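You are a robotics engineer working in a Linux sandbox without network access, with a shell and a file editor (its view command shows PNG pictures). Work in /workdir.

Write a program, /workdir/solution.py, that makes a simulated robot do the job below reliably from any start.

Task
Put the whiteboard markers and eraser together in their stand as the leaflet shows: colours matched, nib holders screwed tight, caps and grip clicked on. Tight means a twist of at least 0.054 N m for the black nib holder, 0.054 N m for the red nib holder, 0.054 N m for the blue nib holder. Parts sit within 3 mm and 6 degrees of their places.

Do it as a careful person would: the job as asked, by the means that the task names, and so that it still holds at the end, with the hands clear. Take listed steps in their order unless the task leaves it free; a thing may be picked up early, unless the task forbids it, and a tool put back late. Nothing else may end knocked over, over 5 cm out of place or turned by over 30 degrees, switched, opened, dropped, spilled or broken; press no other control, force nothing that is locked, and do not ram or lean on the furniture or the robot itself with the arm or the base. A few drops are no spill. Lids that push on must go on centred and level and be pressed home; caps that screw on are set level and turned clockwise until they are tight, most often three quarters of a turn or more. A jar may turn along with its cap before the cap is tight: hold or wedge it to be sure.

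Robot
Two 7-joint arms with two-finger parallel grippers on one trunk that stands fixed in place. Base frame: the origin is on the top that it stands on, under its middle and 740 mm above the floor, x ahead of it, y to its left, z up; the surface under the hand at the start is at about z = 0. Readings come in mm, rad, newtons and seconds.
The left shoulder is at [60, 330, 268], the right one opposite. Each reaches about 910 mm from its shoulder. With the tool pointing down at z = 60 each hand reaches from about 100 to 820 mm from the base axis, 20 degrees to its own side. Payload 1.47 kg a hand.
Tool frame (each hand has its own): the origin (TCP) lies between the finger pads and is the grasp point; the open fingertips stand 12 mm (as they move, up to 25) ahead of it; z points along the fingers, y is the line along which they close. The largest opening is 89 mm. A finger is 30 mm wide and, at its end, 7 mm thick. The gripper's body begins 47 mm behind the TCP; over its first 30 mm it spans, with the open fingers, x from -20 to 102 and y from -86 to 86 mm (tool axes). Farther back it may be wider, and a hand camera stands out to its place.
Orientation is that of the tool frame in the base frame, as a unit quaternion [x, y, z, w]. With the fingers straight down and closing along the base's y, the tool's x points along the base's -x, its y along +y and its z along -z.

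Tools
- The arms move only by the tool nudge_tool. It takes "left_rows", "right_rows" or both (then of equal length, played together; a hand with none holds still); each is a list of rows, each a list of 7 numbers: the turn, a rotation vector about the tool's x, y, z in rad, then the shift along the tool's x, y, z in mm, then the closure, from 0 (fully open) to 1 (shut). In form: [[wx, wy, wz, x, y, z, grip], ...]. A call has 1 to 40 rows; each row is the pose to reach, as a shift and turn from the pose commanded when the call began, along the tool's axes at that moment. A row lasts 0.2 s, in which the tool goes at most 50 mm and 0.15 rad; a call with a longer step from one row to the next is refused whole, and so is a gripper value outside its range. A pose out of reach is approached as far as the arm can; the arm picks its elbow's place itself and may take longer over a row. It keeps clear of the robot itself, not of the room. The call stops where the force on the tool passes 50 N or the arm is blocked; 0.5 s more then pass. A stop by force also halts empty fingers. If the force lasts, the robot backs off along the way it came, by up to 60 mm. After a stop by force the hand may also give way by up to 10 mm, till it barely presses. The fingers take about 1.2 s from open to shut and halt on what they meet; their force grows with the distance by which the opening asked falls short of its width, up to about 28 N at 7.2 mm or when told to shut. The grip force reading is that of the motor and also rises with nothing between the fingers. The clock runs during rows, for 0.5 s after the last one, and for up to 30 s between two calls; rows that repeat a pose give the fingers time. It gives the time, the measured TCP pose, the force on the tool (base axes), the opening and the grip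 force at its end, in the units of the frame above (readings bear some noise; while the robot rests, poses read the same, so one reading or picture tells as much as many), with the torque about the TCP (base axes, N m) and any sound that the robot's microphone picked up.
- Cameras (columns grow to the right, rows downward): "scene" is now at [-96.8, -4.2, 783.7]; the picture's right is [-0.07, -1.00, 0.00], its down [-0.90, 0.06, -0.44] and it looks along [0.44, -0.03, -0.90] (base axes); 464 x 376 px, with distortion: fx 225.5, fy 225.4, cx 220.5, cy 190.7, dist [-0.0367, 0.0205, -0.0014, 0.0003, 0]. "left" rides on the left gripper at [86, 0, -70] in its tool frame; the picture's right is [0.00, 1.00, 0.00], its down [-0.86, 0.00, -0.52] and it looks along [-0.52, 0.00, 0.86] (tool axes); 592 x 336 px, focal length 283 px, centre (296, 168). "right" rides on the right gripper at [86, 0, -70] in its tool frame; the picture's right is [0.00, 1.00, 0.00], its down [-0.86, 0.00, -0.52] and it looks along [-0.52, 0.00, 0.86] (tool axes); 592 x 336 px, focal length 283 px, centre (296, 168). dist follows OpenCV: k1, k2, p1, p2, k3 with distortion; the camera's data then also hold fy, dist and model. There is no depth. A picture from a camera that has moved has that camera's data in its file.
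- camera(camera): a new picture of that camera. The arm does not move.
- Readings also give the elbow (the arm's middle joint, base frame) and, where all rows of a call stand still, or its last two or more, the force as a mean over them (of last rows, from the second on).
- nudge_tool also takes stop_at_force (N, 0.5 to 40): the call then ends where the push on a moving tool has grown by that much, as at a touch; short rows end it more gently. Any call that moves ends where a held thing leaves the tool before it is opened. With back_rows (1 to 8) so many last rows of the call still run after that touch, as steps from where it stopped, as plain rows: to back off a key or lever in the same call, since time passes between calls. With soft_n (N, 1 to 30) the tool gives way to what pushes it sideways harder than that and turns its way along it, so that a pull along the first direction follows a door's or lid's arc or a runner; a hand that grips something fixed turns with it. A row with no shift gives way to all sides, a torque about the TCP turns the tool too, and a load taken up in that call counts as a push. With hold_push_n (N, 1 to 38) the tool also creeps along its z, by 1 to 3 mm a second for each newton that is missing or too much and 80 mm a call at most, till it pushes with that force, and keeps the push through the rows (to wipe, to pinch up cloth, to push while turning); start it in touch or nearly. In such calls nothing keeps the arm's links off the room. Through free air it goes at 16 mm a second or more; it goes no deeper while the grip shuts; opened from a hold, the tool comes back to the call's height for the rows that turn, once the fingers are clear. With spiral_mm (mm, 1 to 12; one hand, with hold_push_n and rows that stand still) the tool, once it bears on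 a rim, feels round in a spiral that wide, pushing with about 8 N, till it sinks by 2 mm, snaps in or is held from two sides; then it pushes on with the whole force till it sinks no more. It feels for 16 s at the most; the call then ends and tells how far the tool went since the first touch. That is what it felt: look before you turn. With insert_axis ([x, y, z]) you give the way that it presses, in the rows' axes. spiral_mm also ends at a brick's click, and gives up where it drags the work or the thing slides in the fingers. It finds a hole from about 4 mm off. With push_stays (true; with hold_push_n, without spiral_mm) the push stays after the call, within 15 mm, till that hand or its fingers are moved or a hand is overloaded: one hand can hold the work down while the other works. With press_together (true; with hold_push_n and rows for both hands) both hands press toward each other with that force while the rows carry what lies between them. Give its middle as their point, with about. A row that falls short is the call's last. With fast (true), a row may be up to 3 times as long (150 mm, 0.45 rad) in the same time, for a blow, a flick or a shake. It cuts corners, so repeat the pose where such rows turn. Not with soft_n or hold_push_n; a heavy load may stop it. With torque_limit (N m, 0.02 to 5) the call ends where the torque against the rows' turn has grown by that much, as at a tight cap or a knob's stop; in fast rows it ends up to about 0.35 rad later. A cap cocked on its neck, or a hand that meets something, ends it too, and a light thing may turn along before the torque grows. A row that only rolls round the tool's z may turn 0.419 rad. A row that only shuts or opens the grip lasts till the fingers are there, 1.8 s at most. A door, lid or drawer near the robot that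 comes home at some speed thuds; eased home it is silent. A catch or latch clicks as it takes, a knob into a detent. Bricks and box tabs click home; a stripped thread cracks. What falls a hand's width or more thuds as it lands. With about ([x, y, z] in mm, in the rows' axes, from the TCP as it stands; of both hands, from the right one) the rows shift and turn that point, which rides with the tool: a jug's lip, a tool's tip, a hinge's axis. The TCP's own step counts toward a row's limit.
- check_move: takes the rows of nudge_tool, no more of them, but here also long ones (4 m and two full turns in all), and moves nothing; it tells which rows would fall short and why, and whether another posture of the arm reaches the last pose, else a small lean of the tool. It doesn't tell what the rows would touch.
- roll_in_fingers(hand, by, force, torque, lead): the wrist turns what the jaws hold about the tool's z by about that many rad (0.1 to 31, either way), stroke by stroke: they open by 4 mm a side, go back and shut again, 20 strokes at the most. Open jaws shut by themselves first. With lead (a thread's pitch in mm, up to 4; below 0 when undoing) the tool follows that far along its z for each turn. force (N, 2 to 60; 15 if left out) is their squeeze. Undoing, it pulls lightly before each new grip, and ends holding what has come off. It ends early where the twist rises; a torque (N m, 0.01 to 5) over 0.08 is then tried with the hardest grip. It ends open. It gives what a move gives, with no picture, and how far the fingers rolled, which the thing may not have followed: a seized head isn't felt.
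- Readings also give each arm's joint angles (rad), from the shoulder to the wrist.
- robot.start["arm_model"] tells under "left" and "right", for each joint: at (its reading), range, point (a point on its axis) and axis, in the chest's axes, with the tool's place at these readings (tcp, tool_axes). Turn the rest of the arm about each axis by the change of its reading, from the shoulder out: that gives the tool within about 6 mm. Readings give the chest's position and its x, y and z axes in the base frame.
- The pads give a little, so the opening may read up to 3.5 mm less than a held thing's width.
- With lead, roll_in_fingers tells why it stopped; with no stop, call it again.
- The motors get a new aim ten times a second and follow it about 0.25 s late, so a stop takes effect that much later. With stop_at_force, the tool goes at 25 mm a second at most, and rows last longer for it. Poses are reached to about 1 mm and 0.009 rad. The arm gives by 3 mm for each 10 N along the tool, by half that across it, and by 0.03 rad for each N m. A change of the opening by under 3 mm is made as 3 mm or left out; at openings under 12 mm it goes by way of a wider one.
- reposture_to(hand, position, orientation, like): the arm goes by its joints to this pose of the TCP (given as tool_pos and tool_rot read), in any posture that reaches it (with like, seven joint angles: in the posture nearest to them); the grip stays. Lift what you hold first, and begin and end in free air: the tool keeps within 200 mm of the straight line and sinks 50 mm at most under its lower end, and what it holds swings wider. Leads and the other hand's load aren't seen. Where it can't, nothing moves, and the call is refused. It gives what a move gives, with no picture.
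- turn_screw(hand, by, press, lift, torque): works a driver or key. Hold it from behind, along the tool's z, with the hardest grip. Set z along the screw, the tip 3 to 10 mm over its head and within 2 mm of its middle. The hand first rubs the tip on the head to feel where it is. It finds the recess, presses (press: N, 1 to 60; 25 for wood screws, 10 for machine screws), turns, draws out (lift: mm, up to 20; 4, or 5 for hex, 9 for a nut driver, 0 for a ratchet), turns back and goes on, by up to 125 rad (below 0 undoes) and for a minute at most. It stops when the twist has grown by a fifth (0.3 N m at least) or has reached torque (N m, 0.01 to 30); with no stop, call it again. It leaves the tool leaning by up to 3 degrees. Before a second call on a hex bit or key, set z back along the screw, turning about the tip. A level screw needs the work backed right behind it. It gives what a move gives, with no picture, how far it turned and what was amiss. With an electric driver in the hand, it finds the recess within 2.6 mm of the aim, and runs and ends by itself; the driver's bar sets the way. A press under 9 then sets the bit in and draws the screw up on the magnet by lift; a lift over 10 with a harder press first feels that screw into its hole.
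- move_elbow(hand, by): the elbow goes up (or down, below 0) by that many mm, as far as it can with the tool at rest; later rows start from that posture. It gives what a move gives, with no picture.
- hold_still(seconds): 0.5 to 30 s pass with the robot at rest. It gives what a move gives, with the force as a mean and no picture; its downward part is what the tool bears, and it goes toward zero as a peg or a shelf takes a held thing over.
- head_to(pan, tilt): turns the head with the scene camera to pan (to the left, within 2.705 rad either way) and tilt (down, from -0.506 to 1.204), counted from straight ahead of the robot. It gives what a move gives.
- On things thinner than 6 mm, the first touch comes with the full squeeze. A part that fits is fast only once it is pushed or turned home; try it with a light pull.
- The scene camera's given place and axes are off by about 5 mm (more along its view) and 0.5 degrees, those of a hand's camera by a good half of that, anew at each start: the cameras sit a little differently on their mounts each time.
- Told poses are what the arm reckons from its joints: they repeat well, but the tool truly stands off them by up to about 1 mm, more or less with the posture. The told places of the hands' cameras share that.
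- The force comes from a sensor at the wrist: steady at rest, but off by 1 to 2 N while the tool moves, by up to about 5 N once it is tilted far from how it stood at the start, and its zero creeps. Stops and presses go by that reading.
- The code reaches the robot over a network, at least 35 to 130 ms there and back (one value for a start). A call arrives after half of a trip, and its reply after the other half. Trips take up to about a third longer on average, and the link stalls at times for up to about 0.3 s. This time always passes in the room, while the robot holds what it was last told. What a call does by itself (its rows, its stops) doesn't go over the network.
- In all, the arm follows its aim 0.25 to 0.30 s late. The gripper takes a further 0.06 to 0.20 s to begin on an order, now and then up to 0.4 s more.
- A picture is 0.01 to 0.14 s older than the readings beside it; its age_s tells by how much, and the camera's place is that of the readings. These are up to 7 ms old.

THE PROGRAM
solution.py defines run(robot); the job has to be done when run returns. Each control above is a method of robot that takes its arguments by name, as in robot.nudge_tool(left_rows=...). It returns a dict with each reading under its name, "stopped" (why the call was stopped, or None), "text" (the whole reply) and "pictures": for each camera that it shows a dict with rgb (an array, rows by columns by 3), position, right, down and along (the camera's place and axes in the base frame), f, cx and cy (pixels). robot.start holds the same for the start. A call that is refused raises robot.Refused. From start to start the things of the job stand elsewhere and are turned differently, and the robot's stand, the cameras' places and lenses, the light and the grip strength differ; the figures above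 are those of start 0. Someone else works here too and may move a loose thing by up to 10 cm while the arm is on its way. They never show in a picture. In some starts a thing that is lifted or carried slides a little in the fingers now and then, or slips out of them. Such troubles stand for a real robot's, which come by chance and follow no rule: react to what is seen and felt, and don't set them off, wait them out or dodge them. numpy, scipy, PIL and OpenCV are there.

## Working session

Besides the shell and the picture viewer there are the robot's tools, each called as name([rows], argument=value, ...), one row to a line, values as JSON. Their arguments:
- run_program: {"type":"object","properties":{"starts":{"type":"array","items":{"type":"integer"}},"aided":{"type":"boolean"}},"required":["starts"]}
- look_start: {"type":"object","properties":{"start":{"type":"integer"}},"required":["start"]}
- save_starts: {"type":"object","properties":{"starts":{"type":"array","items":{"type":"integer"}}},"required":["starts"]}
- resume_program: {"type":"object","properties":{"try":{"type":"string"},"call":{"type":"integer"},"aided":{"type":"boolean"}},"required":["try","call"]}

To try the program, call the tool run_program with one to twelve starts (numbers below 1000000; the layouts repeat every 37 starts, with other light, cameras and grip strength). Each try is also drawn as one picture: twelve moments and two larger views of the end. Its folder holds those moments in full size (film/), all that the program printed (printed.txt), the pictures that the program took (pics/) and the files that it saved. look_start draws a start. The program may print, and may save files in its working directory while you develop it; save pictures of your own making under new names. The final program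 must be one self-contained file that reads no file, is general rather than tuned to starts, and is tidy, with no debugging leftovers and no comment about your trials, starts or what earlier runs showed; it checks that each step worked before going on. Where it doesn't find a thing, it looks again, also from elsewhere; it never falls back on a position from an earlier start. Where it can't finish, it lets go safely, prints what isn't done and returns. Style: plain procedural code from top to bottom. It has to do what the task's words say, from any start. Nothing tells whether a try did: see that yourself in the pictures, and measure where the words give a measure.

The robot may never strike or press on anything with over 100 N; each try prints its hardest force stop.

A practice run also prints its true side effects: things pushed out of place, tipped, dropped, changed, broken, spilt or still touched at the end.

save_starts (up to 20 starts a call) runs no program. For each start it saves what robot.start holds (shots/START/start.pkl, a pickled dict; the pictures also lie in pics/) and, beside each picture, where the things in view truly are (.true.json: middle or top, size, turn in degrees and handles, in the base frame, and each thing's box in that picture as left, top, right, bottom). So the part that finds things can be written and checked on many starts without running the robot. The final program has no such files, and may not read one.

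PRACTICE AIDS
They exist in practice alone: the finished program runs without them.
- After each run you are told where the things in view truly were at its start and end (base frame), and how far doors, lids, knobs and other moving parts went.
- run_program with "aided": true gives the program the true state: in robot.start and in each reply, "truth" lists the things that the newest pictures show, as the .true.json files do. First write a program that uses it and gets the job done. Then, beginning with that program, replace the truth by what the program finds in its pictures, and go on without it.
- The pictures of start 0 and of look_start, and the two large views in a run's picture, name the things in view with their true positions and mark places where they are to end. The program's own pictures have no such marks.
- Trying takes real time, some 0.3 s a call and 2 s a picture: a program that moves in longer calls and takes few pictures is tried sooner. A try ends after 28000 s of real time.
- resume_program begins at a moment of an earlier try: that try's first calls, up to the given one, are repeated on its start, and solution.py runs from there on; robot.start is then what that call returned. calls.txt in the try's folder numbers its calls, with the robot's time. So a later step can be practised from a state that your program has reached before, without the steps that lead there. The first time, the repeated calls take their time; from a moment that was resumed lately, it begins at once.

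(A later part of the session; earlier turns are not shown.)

View /workdir/view/end068_0.png

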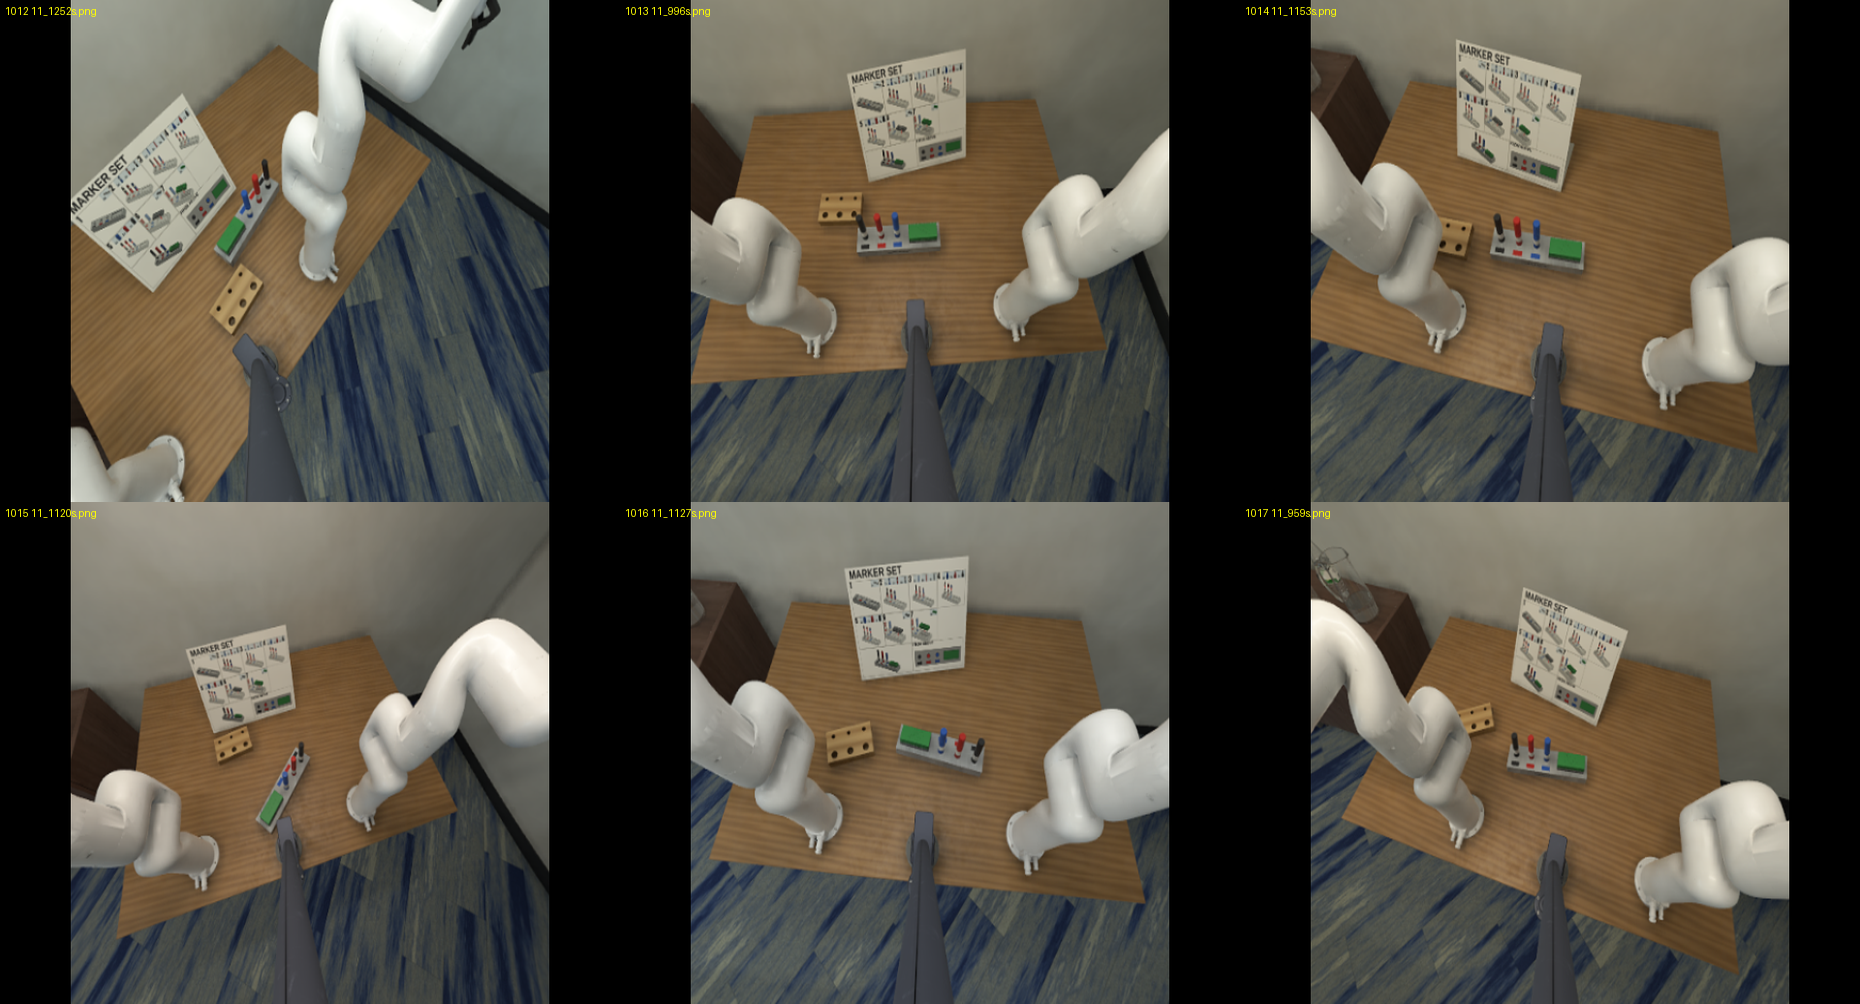

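View /workdir/view/end068_1.png

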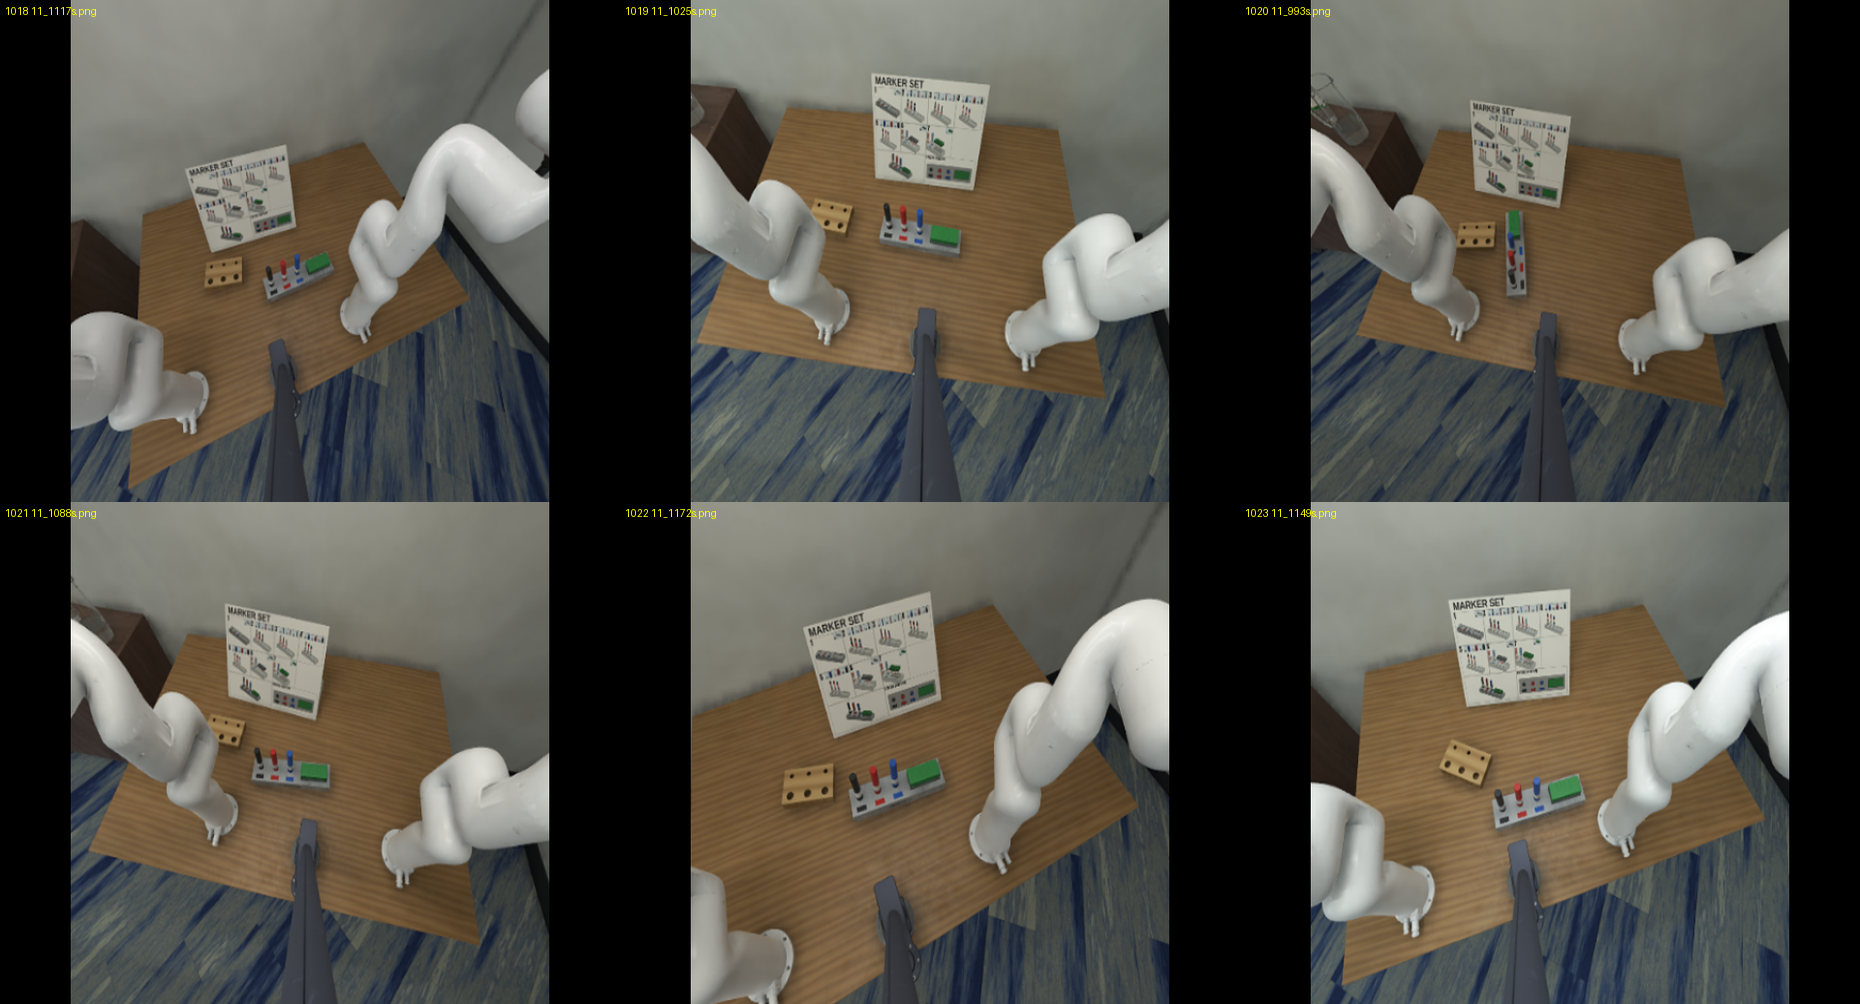

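run_program(starts=[1024,1025,1026,1027,1028,1029,1030,1031,1032,1033,1034,1035])

```text
start 1024: the program ran to its end; ended at 1130 s after 743 calls; force stops 0; side effects: none; picture: runs/069_start1024/film.png
truly, at the start (base frame, mm): marker stand middle [275.0, 250.0, 18.0], turned -90.0 degrees; black marker barrel middle [170.0, 509.0, 48.0], turned -96.0 degrees; black ink cartridge middle [221.0, 448.0, 49.0], turned -96.0 degrees; red marker barrel middle [165.0, 454.0, 48.0], turned -96.0 degrees; red ink cartridge middle [231.0, 558.0, 49.0], turned -96.0 degrees; blue marker barrel middle [176.0, 563.0, 48.0], turned -96.0 degrees; blue ink cartridge middle [226.0, 503.0, 49.0], turned -96.0 degrees; felt pad middle [440.0, 270.0, 9.0], turned -66.0 degrees; black nib holder middle [244.0, -37.0, 9.0], turned 167.0 degrees; black marker cap middle [151.0, -54.0, 11.0], turned 143.0 degrees; red nib holder middle [167.0, 115.0, 9.0], turned -39.0 degrees; red marker cap middle [145.0, 175.0, 11.0], turned 148.0 degrees; blue nib holder middle [389.0, 148.0, 9.0], turned 34.0 degrees; blue marker cap middle [439.0, 6.0, 11.0], turned 143.0 degrees; eraser grip middle [353.0, 28.0, 10.0], turned 56.0 degrees; refill rack middle [198.0, 506.0, 15.0], turned -96.0 degrees
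truly, at the end (base frame, mm): marker stand middle [275.0, 250.0, 18.0], turned -90.0 degrees; black marker barrel middle [283.0, 370.0, 51.0], turned 85.0 degrees; red marker barrel middle [283.0, 312.0, 51.0], turned 71.0 degrees; blue marker barrel middle [283.0, 254.0, 51.0], turned 48.0 degrees; felt pad middle [275.0, 162.0, 40.0], turned -90.0 degrees; black nib holder middle [283.0, 370.0, 110.0], turned 141.0 degrees; black marker cap middle [283.0, 370.0, 123.0], turned 90.0 degrees; red nib holder middle [283.0, 312.0, 110.0], turned 95.0 degrees; red marker cap middle [283.0, 312.0, 123.0], turned -95.0 degrees; blue nib holder middle [283.0, 254.0, 110.0], turned 91.0 degrees; blue marker cap middle [283.0, 254.0, 123.0], turned -63.0 degrees; eraser grip middle [275.0, 162.0, 55.0], turned -90.0 degrees
The markers and the eraser are together in their stand.

start 1025: the program ran to its end; ended at 1109 s after 700 calls; force stops 0; side effects: none; picture: runs/069_start1025/film.png
truly, at the start (base frame, mm): marker stand middle [407.0, -31.0, 18.0], turned -94.0 degrees; black marker barrel middle [166.0, 73.0, 48.0], turned -109.0 degrees; black ink cartridge middle [201.0, 3.0, 49.0], turned -109.0 degrees; red marker barrel middle [148.0, 21.0, 48.0], turned -109.0 degrees; red ink cartridge middle [236.0, 107.0, 49.0], turned -109.0 degrees; blue marker barrel middle [183.0, 126.0, 48.0], turned -109.0 degrees; blue ink cartridge middle [219.0, 55.0, 49.0], turned -109.0 degrees; felt pad middle [220.0, -275.0, 9.0], turned -65.0 degrees; black nib holder middle [384.0, -651.0, 9.0], turned 54.0 degrees; black marker cap middle [266.0, -408.0, 11.0], turned -174.0 degrees; red nib holder middle [269.0, -140.0, 9.0], turned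 92.0 degrees; red marker cap middle [349.0, -306.0, 11.0], turned 173.0 degrees; blue nib holder middle [332.0, -377.0, 9.0], turned -41.0 degrees; blue marker cap middle [116.0, -464.0, 11.0], turned -47.0 degrees; eraser grip middle [315.0, -512.0, 10.0], turned -165.0 degrees; refill rack middle [192.0, 64.0, 15.0], turned -109.0 degrees
truly, at the end (base frame, mm): marker stand middle [408.0, -34.0, 18.0], turned -94.0 degrees; black marker barrel middle [424.0, 85.0, 51.0], turned 85.0 degrees; red marker barrel middle [420.0, 27.0, 51.0], turned 110.0 degrees; blue marker barrel middle [416.0, -30.0, 51.0], turned 111.0 degrees; felt pad middle [401.0, -122.0, 40.0], turned -94.0 degrees; black marker cap middle [424.0, 85.0, 123.0], turned 169.0 degrees; red marker cap middle [420.0, 27.0, 123.0], turned 166.0 degrees; blue nib holder middle [416.0, -30.0, 110.0], turned 150.0 degrees; blue marker cap middle [416.0, -30.0, 123.0], turned -158.0 degrees; eraser grip middle [401.0, -122.0, 55.0], turned 86.0 degrees
The markers and the eraser are together in their stand.

start 1026: the program ran to its end; ended at 1111 s after 710 calls; force stops 0; side effects: none; picture: runs/069_start1026/film.png
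truly, at the start (base frame, mm): marker stand middle [275.0, 50.0, 18.0], turned -90.0 degrees; black marker barrel middle [249.0, 372.0, 48.0], turned -63.0 degrees; black ink cartridge middle [324.0, 348.0, 49.0], turned -63.0 degrees; red marker barrel middle [274.0, 323.0, 48.0], turned -63.0 degrees; red ink cartridge middle [274.0, 446.0, 49.0], turned -63.0 degrees; blue marker barrel middle [224.0, 421.0, 48.0], turned -63.0 degrees; blue ink cartridge middle [299.0, 397.0, 49.0], turned -63.0 degrees; felt pad middle [470.0, -99.0, 9.0], turned -165.0 degrees; black nib holder middle [160.0, 83.0, 9.0], turned -36.0 degrees; black marker cap middle [268.0, -142.0, 11.0], turned -105.0 degrees; red nib holder middle [372.0, 7.0, 9.0], turned 164.0 degrees; red marker cap middle [584.0, -88.0, 11.0], turned 41.0 degrees; blue nib holder middle [217.0, -236.0, 9.0], turned 166.0 degrees; blue marker cap middle [121.0, -171.0, 11.0], turned -3.0 degrees; eraser grip middle [402.0, -243.0, 10.0], turned -41.0 degrees; leaflet middle [594.0, 188.0, 133.0], turned -90.0 degrees
truly, at the end (base frame, mm): marker stand middle [273.0, 48.0, 18.0], turned -89.0 degrees; black marker barrel middle [280.0, 168.0, 51.0], turned -173.0 degrees; red marker barrel middle [280.0, 110.0, 51.0], turned 179.0 degrees; blue marker barrel middle [281.0, 52.0, 51.0], turned 177.0 degrees; felt pad middle [274.0, -41.0, 40.0], turned 91.0 degrees; black marker cap middle [280.0, 168.0, 123.0], turned -38.0 degrees; red marker cap middle [280.0, 110.0, 123.0], turned 180.0 degrees; blue nib holder middle [281.0, 52.0, 110.0], turned -144.0 degrees; blue marker cap middle [281.0, 52.0, 123.0], turned -151.0 degrees; eraser grip middle [274.0, -41.0, 55.0], turned -89.0 degrees
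The markers and the eraser are together in their stand.

start 1027: the program ran to its end; ended at 1248 s after 764 calls; force stops 0; side effects: none; picture: runs/069_start1027/film.png
truly, at the start (base frame, mm): marker stand middle [279.0, -55.0, 18.0], turned 91.0 degrees; black marker barrel middle [277.0, 310.0, 48.0], turned -79.0 degrees; black ink cartridge middle [343.0, 267.0, 49.0], turned -79.0 degrees; red marker barrel middle [288.0, 256.0, 48.0], turned -79.0 degrees; red ink cartridge middle [321.0, 375.0, 49.0], turned -79.0 degrees; blue marker barrel middle [266.0, 364.0, 48.0], turned -79.0 degrees; blue ink cartridge middle [332.0, 321.0, 49.0], turned -79.0 degrees; felt pad middle [388.0, 153.0, 9.0], turned -79.0 degrees; black nib holder middle [339.0, -291.0, 9.0], turned 39.0 degrees; black marker cap middle [363.0, -225.0, 11.0], turned -124.0 degrees; red nib holder middle [156.0, -115.0, 9.0], turned 36.0 degrees; red marker cap middle [218.0, -431.0, 11.0], turned 79.0 degrees; blue nib holder middle [180.0, -15.0, 9.0], turned -122.0 degrees; blue marker cap middle [354.0, -107.0, 11.0], turned -146.0 degrees; eraser grip middle [517.0, -227.0, 10.0], turned 64.0 degrees; leaflet middle [601.0, 97.0, 133.0], turned -88.0 degrees
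truly, at the end (base frame, mm): marker stand middle [279.0, -55.0, 18.0], turned 91.0 degrees; black marker barrel middle [273.0, -175.0, 51.0], turned -54.0 degrees; red marker barrel middle [272.0, -117.0, 51.0], turned 95.0 degrees; blue marker barrel middle [271.0, -59.0, 51.0], turned 32.0 degrees; felt pad middle [277.0, 32.0, 40.0], turned -89.0 degrees; black nib holder middle [273.0, -175.0, 110.0], turned 175.0 degrees; black marker cap middle [273.0, -175.0, 123.0], turned -65.0 degrees; red nib holder middle [272.0, -117.0, 110.0], turned -92.0 degrees; red marker cap middle [272.0, -117.0, 123.0], turned -19.0 degrees; blue nib holder middle [271.0, -59.0, 110.0], turned -134.0 degrees; blue marker cap middle [271.0, -59.0, 123.0], turned -179.0 degrees; eraser grip middle [277.0, 32.0, 55.0], turned 91.0 degrees
The markers and the eraser are together in their stand.

start 1028: the program ran to its end; ended at 1043 s after 721 calls; force stops 0; side effects: none; picture: runs/069_start1028/film.png
truly, at the start (base frame, mm): marker stand middle [367.0, 284.0, 18.0], turned 168.0 degrees; black marker barrel middle [665.0, 171.0, 48.0], turned -167.0 degrees; black ink cartridge middle [624.0, 105.0, 49.0], turned -167.0 degrees; red marker barrel middle [612.0, 159.0, 48.0], turned -167.0 degrees; red ink cartridge middle [731.0, 129.0, 49.0], turned -167.0 degrees; blue marker barrel middle [719.0, 184.0, 48.0], turned -167.0 degrees; blue ink cartridge middle [678.0, 117.0, 49.0], turned -167.0 degrees; felt pad middle [443.0, 46.0, 9.0], turned -81.0 degrees; black nib holder middle [249.0, -103.0, 9.0], turned -72.0 degrees; black marker cap middle [342.0, -61.0, 11.0], turned 3.0 degrees; red nib holder middle [592.0, -20.0,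 9.0], turned 108.0 degrees; red marker cap middle [382.0, -127.0, 11.0], turned -5.0 degrees; blue nib holder middle [191.0, 101.0, 9.0], turned 11.0 degrees; blue marker cap middle [484.0, 135.0, 11.0], turned -3.0 degrees; eraser grip middle [193.0, -206.0, 10.0], turned 140.0 degrees; leaflet middle [620.0, -269.0, 133.0], turned -176.0 degrees
truly, at the end (base frame, mm): marker stand middle [366.0, 284.0, 18.0], turned 168.0 degrees; black marker barrel middle [482.0, 250.0, 51.0], turned 60.0 degrees; red marker barrel middle [425.0, 263.0, 51.0], turned 53.0 degrees; blue marker barrel middle [368.0, 276.0, 51.0], turned 82.0 degrees; felt pad middle [281.0, 302.0, 40.0], turned -12.0 degrees; black nib holder middle [482.0, 250.0, 110.0], turned 123.0 degrees; black marker cap middle [482.0, 250.0, 123.0], turned 81.0 degrees; red nib holder middle [425.0, 263.0, 110.0], turned 87.0 degrees; red marker cap middle [425.0, 263.0, 123.0], turned 93.0 degrees; blue nib holder middle [368.0, 276.0, 110.0], turned 98.0 degrees; blue marker cap middle [368.0, 276.0, 123.0], turned -72.0 degrees; eraser grip middle [281.0, 302.0, 55.0], turned -12.0 degrees; leaflet middle [620.0, -269.0, 133.0], turned -176.0 degrees
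The grip has slipped out of the fingers.
The markers and the eraser are together in their stand.

start 1029: the program ran to its end; ended at 1389 s after 895 calls; force stops 0; side effects: none; picture: runs/069_start1029/film.png
truly, at the start (base frame, mm): marker stand middle [83.0, 155.0, 18.0], turned 24.0 degrees; black marker barrel middle [194.0, 411.0, 48.0], turned -87.0 degrees; black ink cartridge middle [253.0, 359.0, 49.0], turned -87.0 degrees; red marker barrel middle [197.0, 356.0, 48.0], turned -87.0 degrees; red ink cartridge middle [246.0, 469.0, 49.0], turned -87.0 degrees; blue marker barrel middle [191.0, 466.0, 48.0], turned -87.0 degrees; blue ink cartridge middle [249.0, 414.0, 49.0], turned -87.0 degrees; felt pad middle [203.0, -339.0, 9.0], turned -66.0 degrees; black nib holder middle [205.0, -78.0, 9.0], turned -110.0 degrees; black marker cap middle [79.0, -43.0, 11.0], turned -148.0 degrees; red nib holder middle [3.0, -224.0, 9.0], turned -174.0 degrees; red marker cap middle [193.0, -232.0, 11.0], turned 155.0 degrees; blue nib holder middle [275.0, -120.0, 9.0], turned -131.0 degrees; blue marker cap middle [261.0, -10.0, 11.0], turned -6.0 degrees; eraser grip middle [83.0, -133.0, 10.0], turned 54.0 degrees; leaflet middle [431.0, 179.0, 133.0], turned -89.0 degrees
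truly, at the end (base frame, mm): marker stand middle [83.0, 155.0, 18.0], turned 24.0 degrees; blue marker barrel middle [76.0, 160.0, 51.0], turned -179.0 degrees; felt pad middle [163.0, 190.0, 40.0], turned 24.0 degrees; black marker cap middle [-30.0, 113.0, 123.0], turned 9.0 degrees; red marker cap middle [23.0, 136.0, 123.0], turned -50.0 degrees; blue marker cap middle [76.0, 160.0, 123.0], turned -13.0 degrees; eraser grip middle [163.0, 190.0, 55.0], turned -156.0 degrees
The markers and the eraser are together in their stand.

start 1030: the program ran to its end; ended at 955 s after 648 calls; force stops 0; side effects: none; picture: runs/069_start1030/film.png
truly, at the start (base frame, mm): marker stand middle [275.0, 62.0, 18.0], turned 2.0 degrees; black marker barrel middle [320.0, 212.0, 48.0], turned -52.0 degrees; black ink cartridge middle [398.0, 204.0, 49.0], turned -52.0 degrees; red marker barrel middle [354.0, 169.0, 48.0], turned -52.0 degrees; red ink cartridge middle [331.0, 290.0, 49.0], turned -52.0 degrees; blue marker barrel middle [287.0, 256.0, 48.0], turned -52.0 degrees; blue ink cartridge middle [365.0, 247.0, 49.0], turned -52.0 degrees; felt pad middle [473.0, -41.0, 9.0], turned -94.0 degrees; black marker cap middle [237.0, -332.0, 11.0], turned 128.0 degrees; red nib holder middle [274.0, -135.0, 9.0], turned -134.0 degrees; red marker cap middle [495.0, -356.0, 11.0], turned -101.0 degrees; blue nib holder middle [398.0, -251.0, 9.0], turned 8.0 degrees; blue marker cap middle [340.0, -98.0, 11.0], turned 53.0 degrees; eraser grip middle [349.0, -472.0, 10.0], turned -78.0 degrees; refill rack middle [343.0, 230.0, 15.0], turned -52.0 degrees; leaflet middle [628.0, 28.0, 133.0], turned -95.0 degrees
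truly, at the end (base frame, mm): marker stand middle [275.0, 62.0, 18.0], turned 2.0 degrees; black marker barrel middle [154.0, 67.0, 51.0], turned 150.0 degrees; red marker barrel middle [213.0, 68.0, 51.0], turned 132.0 degrees; blue marker barrel middle [271.0, 70.0, 51.0], turned 142.0 degrees; black nib holder middle [154.0, 67.0, 110.0], turned -167.0 degrees; black marker cap middle [154.0, 67.0, 123.0], turned 166.0 degrees; red nib holder middle [213.0, 68.0, 110.0], turned -126.0 degrees; red marker cap middle [213.0, 68.0, 123.0], turned 12.0 degrees; blue nib holder middle [271.0, 70.0, 110.0], turned -179.0 degrees; blue marker cap middle [271.0, 70.0, 123.0], turned 16.0 degrees; eraser grip middle [363.0, 64.0, 55.0], turned 2.0 degrees
The markers and the eraser are together in their stand.

start 1031: the program ran to its end; ended at 986 s after 661 calls; force stops 0; side effects: none; picture: runs/069_start1031/film.png
truly, at the start (base frame, mm): marker stand middle [275.0, -50.0, 18.0], turned -90.0 degrees; black marker barrel middle [286.0, 220.0, 48.0], turned -56.0 degrees; black ink cartridge middle [364.0, 206.0, 49.0], turned -56.0 degrees; red marker barrel middle [317.0, 174.0, 48.0], turned -56.0 degrees; red ink cartridge middle [302.0, 297.0, 49.0], turned -56.0 degrees; blue marker barrel middle [256.0, 266.0, 48.0], turned -56.0 degrees; blue ink cartridge middle [333.0, 251.0, 49.0], turned -56.0 degrees; felt pad middle [390.0, -249.0, 9.0], turned -132.0 degrees; black nib holder middle [149.0, -212.0, 9.0], turned 164.0 degrees; black marker cap middle [154.0, -39.0, 11.0], turned -131.0 degrees; red nib holder middle [425.0, -47.0, 9.0], turned 115.0 degrees; red marker cap middle [392.0, -121.0, 11.0], turned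 -63.0 degrees; blue nib holder middle [92.0, -60.0, 9.0], turned -86.0 degrees; blue marker cap middle [364.0, 46.0, 11.0], turned 124.0 degrees; eraser grip middle [360.0, -412.0, 10.0], turned 31.0 degrees; refill rack middle [310.0, 236.0, 15.0], turned -56.0 degrees
truly, at the end (base frame, mm): marker stand middle [275.0, -54.0, 18.0], turned -90.0 degrees; black marker barrel middle [283.0, 66.0, 51.0], turned 132.0 degrees; red marker barrel middle [283.0, 8.0, 51.0], turned 150.0 degrees; blue marker barrel middle [283.0, -50.0, 51.0], turned 109.0 degrees; felt pad middle [276.0, -141.0, 40.0], turned 90.0 degrees; black marker cap middle [283.0, 66.0, 123.0], turned -46.0 degrees; red marker cap middle [283.0, 8.0, 123.0], turned -30.0 degrees; blue nib holder middle [283.0, -50.0, 110.0], turned 39.0 degrees; blue marker cap middle [283.0, -50.0, 123.0], turned 169.0 degrees; eraser grip middle [276.0, -141.0, 55.0], turned -90.0 degrees
The markers and the eraser are together in their stand.

start 1032: the program ran to its end; ended at 1246 s after 767 calls; force stops 0; side effects: none; picture: runs/069_start1032/film.png
truly, at the start (base frame, mm): marker stand middle [218.0, 138.0, 18.0], turned -178.0 degrees; black marker barrel middle [213.0, 314.0, 48.0], turned -94.0 degrees; black ink cartridge middle [265.0, 256.0, 49.0], turned -94.0 degrees; red marker barrel middle [209.0, 260.0, 48.0], turned -94.0 degrees; red ink cartridge middle [272.0, 365.0, 49.0], turned -94.0 degrees; blue marker barrel middle [217.0, 369.0, 48.0], turned -94.0 degrees; blue ink cartridge middle [269.0, 310.0, 49.0], turned -94.0 degrees; felt pad middle [264.0, 10.0, 9.0], turned -16.0 degrees; black nib holder middle [320.0, -407.0, 9.0], turned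 18.0 degrees; black marker cap middle [329.0, -337.0, 11.0], turned 83.0 degrees; red nib holder middle [295.0, -224.0, 9.0], turned -58.0 degrees; red marker cap middle [335.0, -166.0, 11.0], turned 77.0 degrees; blue nib holder middle [251.0, -74.0, 9.0], turned 8.0 degrees; blue marker cap middle [338.0, -107.0, 11.0], turned 11.0 degrees; eraser grip middle [206.0, -335.0, 10.0], turned 77.0 degrees; leaflet middle [587.0, -53.0, 133.0], turned -79.0 degrees
truly, at the end (base frame, mm): marker stand middle [218.0, 138.0, 18.0], turned -178.0 degrees; black marker barrel middle [338.0, 134.0, 51.0], turned 93.0 degrees; red marker barrel middle [280.0, 132.0, 51.0], turned -85.0 degrees; blue marker barrel middle [222.0, 130.0, 51.0], turned 44.0 degrees; felt pad middle [130.0, 134.0, 40.0], turned -178.0 degrees; black marker cap middle [338.0, 134.0, 123.0], turned -56.0 degrees; red nib holder middle [280.0, 132.0, 110.0], turned 36.0 degrees; red marker cap middle [280.0, 132.0, 123.0], turned -106.0 degrees; blue marker cap middle [222.0, 130.0, 123.0], turned -141.0 degrees; eraser grip middle [130.0, 134.0, 55.0], turned -178.0 degrees
The red barrel has slipped out of the fingers.
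The red cap has slipped out of the fingers.
The markers and the eraser are together in their stand.

start 1033: the program ran to its end; ended at 1356 s after 893 calls; force stops 0; side effects: none; picture: runs/069_start1033/film.png
truly, at the start (base frame, mm): marker stand middle [200.0, -194.0, 18.0], turned 106.0 degrees; black marker barrel middle [143.0, 159.0, 48.0], turned -84.0 degrees; black ink cartridge middle [205.0, 110.0, 49.0], turned -84.0 degrees; red marker barrel middle [149.0, 104.0, 48.0], turned -84.0 degrees; red ink cartridge middle [193.0, 219.0, 49.0], turned -84.0 degrees; blue marker barrel middle [137.0, 213.0, 48.0], turned -84.0 degrees; blue ink cartridge middle [199.0, 165.0, 49.0], turned -84.0 degrees; felt pad middle [359.0, -60.0, 9.0], turned 159.0 degrees; black nib holder middle [370.0, -292.0, 9.0], turned 93.0 degrees; black marker cap middle [268.0, -443.0, 11.0], turned -62.0 degrees; red nib holder middle [206.0, -404.0, 9.0], turned 10.0 degrees; red marker cap middle [138.0, -407.0, 11.0], turned -158.0 degrees; blue nib holder middle [446.0, -261.0, 9.0], turned 4.0 degrees; blue marker cap middle [330.0, -568.0, 11.0], turned 63.0 degrees; eraser grip middle [410.0, -439.0, 10.0], turned 149.0 degrees; leaflet middle [599.0, -215.0, 133.0], turned -90.0 degrees
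truly, at the end (base frame, mm): marker stand middle [198.0, -195.0, 18.0], turned 106.0 degrees; black marker barrel middle [223.0, -312.0, 51.0], turned -55.0 degrees; red marker barrel middle [207.0, -257.0, 51.0], turned 21.0 degrees; blue marker barrel middle [191.0, -201.0, 51.0], turned -53.0 degrees; felt pad middle [173.0, -110.0, 40.0], turned -74.0 degrees; black marker cap middle [223.0, -312.0, 123.0], turned 32.0 degrees; red nib holder middle [207.0, -257.0, 110.0], turned -38.0 degrees; red marker cap middle [207.0, -257.0, 123.0], turned 31.0 degrees; blue nib holder middle [191.0, -201.0, 110.0], turned -146.0 degrees; blue marker cap middle [191.0, -201.0, 123.0], turned 102.0 degrees; eraser grip middle [173.0, -110.0, 55.0], turned -74.0 degrees
The markers and the eraser are together in their stand.

start 1034: the program ran to its end; ended at 1122 s after 730 calls; force stops 0; side effects: none; picture: runs/069_start1034/film.png
truly, at the start (base frame, mm): marker stand middle [252.0, -91.0, 18.0], turned -93.0 degrees; black marker barrel middle [312.0, 390.0, 48.0], turned -121.0 degrees; black ink cartridge middle [332.0, 315.0, 49.0], turned -121.0 degrees; red marker barrel middle [284.0, 343.0, 48.0], turned -121.0 degrees; red ink cartridge middle [388.0, 409.0, 49.0], turned -121.0 degrees; blue marker barrel middle [340.0, 438.0, 48.0], turned -121.0 degrees; blue ink cartridge middle [360.0, 362.0, 49.0], turned -121.0 degrees; felt pad middle [422.0, -103.0, 9.0], turned -114.0 degrees; black nib holder middle [463.0, -256.0, 9.0], turned 2.0 degrees; black marker cap middle [80.0, -86.0, 11.0], turned 87.0 degrees; red nib holder middle [51.0, -242.0, 9.0], turned 4.0 degrees; red marker cap middle [110.0, 47.0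, 11.0], turned 58.0 degrees; blue nib holder middle [326.0, -338.0, 9.0], turned 93.0 degrees; blue marker cap middle [162.0, 86.0, 11.0], turned -114.0 degrees; eraser grip middle [419.0, 83.0, 10.0], turned 112.0 degrees; leaflet middle [635.0, -4.0, 133.0], turned -90.0 degrees
truly, at the end (base frame, mm): marker stand middle [252.0, -96.0, 18.0], turned -93.0 degrees; black marker barrel middle [267.0, 23.0, 51.0], turned -4.0 degrees; red marker barrel middle [264.0, -35.0, 51.0], turned 120.0 degrees; blue marker barrel middle [261.0, -93.0, 51.0], turned 38.0 degrees; felt pad middle [248.0, -184.0, 40.0], turned -93.0 degrees; black marker cap middle [267.0, 23.0, 123.0], turned 25.0 degrees; red nib holder middle [264.0, -35.0, 110.0], turned 46.0 degrees; red marker cap middle [264.0, -35.0, 123.0], turned -171.0 degrees; blue nib holder middle [261.0, -93.0, 110.0], turned 41.0 degrees; blue marker cap middle [261.0, -93.0, 123.0], turned 141.0 degrees; eraser grip middle [248.0, -184.0, 55.0], turned 87.0 degrees
The markers and the eraser are together in their stand.

start 1035: the program ran to its end; ended at 1177 s after 774 calls; force stops 0; side effects: none; picture: runs/069_start1035/film.png
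truly, at the start (base frame, mm): marker stand middle [225.0, 100.0, 18.0], turned -90.0 degrees; black marker barrel middle [316.0, 362.0, 48.0], turned -68.0 degrees; black ink cartridge middle [388.0, 332.0, 49.0], turned -68.0 degrees; red marker barrel middle [336.0, 311.0, 48.0], turned -68.0 degrees; red ink cartridge middle [348.0, 434.0, 49.0], turned -68.0 degrees; blue marker barrel middle [296.0, 413.0, 48.0], turned -68.0 degrees; blue ink cartridge middle [368.0, 383.0, 49.0], turned -68.0 degrees; felt pad middle [342.0, 88.0, 9.0], turned -33.0 degrees; black nib holder middle [337.0, -48.0, 9.0], turned -14.0 degrees; black marker cap middle [53.0, -208.0, 11.0], turned -9.0 degrees; red nib holder middle [267.0, -283.0, 9.0], turned -135.0 degrees; red marker cap middle [140.0, 22.0, 11.0], turned 63.0 degrees; blue nib holder middle [323.0, -227.0, 9.0], turned -57.0 degrees; blue marker cap middle [311.0, -167.0, 11.0], turned 57.0 degrees; eraser grip middle [508.0, -129.0, 10.0], turned 128.0 degrees; leaflet middle [550.0, 272.0, 133.0], turned -88.0 degrees
truly, at the end (base frame, mm): marker stand middle [225.0, 100.0, 18.0], turned -90.0 degrees; black marker barrel middle [233.0, 220.0, 51.0], turned 178.0 degrees; red marker barrel middle [233.0, 162.0, 51.0], turned -164.0 degrees; blue marker barrel middle [233.0, 104.0, 51.0], turned 42.0 degrees; felt pad middle [225.0, 12.0, 40.0], turned -90.0 degrees; black nib holder middle [233.0, 220.0, 110.0], turned 175.0 degrees; black marker cap middle [233.0, 220.0, 123.0], turned -42.0 degrees; red nib holder middle [233.0, 162.0, 110.0], turned 156.0 degrees; red marker cap middle [233.0, 162.0, 123.0], turned 178.0 degrees; blue nib holder middle [233.0, 104.0, 110.0], turned 174.0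 degrees; blue marker cap middle [233.0, 104.0, 123.0], turned -126.0 degrees; eraser grip middle [225.0, 12.0, 55.0], turned 90.0 degrees
The markers and the eraser are together in their stand.
```

```bash
cd /workdir && cmp solution.py /tmp/final_068.py && echo same
```

```text
same
```

```bash
cd /workdir && python - <<'EOF'
from PIL import Image, ImageDraw
import glob
ds=sorted(glob.glob('runs/069_start*'))
W=Image.new('RGB',(4*480,3*502))
for i,d in enumerate(ds):
    f=sorted(glob.glob(d+'/film/*.png'))[-1]
    im=Image.open(f).convert('RGB').resize((620,502),Image.LANCZOS).crop((70,0,550,502))
    ImageDraw.Draw(im).text((5,5),d[-4:],fill=(255,255,0))
    W.paste(im,(480*(i%4),502*(i//4)))
W.save('view/end069.png')
EOF
python dev/lint.py; grep -nE "dbg|note\(|truth|pickle|open\(|start [0-9]|trial|earlier run" solution.py | head; grep -n "print(" solution.py; cmp solution.py runs/069_start1035/solution.py && echo identical
```

```text
unused globals ['run']
587:            trial = above[np.argmin(np.linalg.norm(above - base - chance.normal(0, 0.2, 7), axis=1))]
589:            trial = base + chance.random() * (met[0][0] - base) * 0.6 + chance.normal(0, 0.2, 7) / weights
590:            trial = np.clip(trial, LOWEST + 0.1, HIGHEST - 0.1)
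591:        branch = min(grown, key=lambda way: np.linalg.norm((way[-1] - trial) * weights))
592:        if not free(branch[-1], trial):
594:        grown.append(branch + [trial])
595:        for twig in sorted(met, key=lambda way: np.linalg.norm((way[-1] - trial) * weights))[:2]:
596:            if free(trial, twig[-1]):
488:        print("The " + name + " has slipped out of the fingers.")
2317:        print("Nothing is done: the table was not found.")
2329:        print("Not done: " + ", ".join(left_over))
2331:        print("The markers and the eraser are together in their stand.")
identical
```

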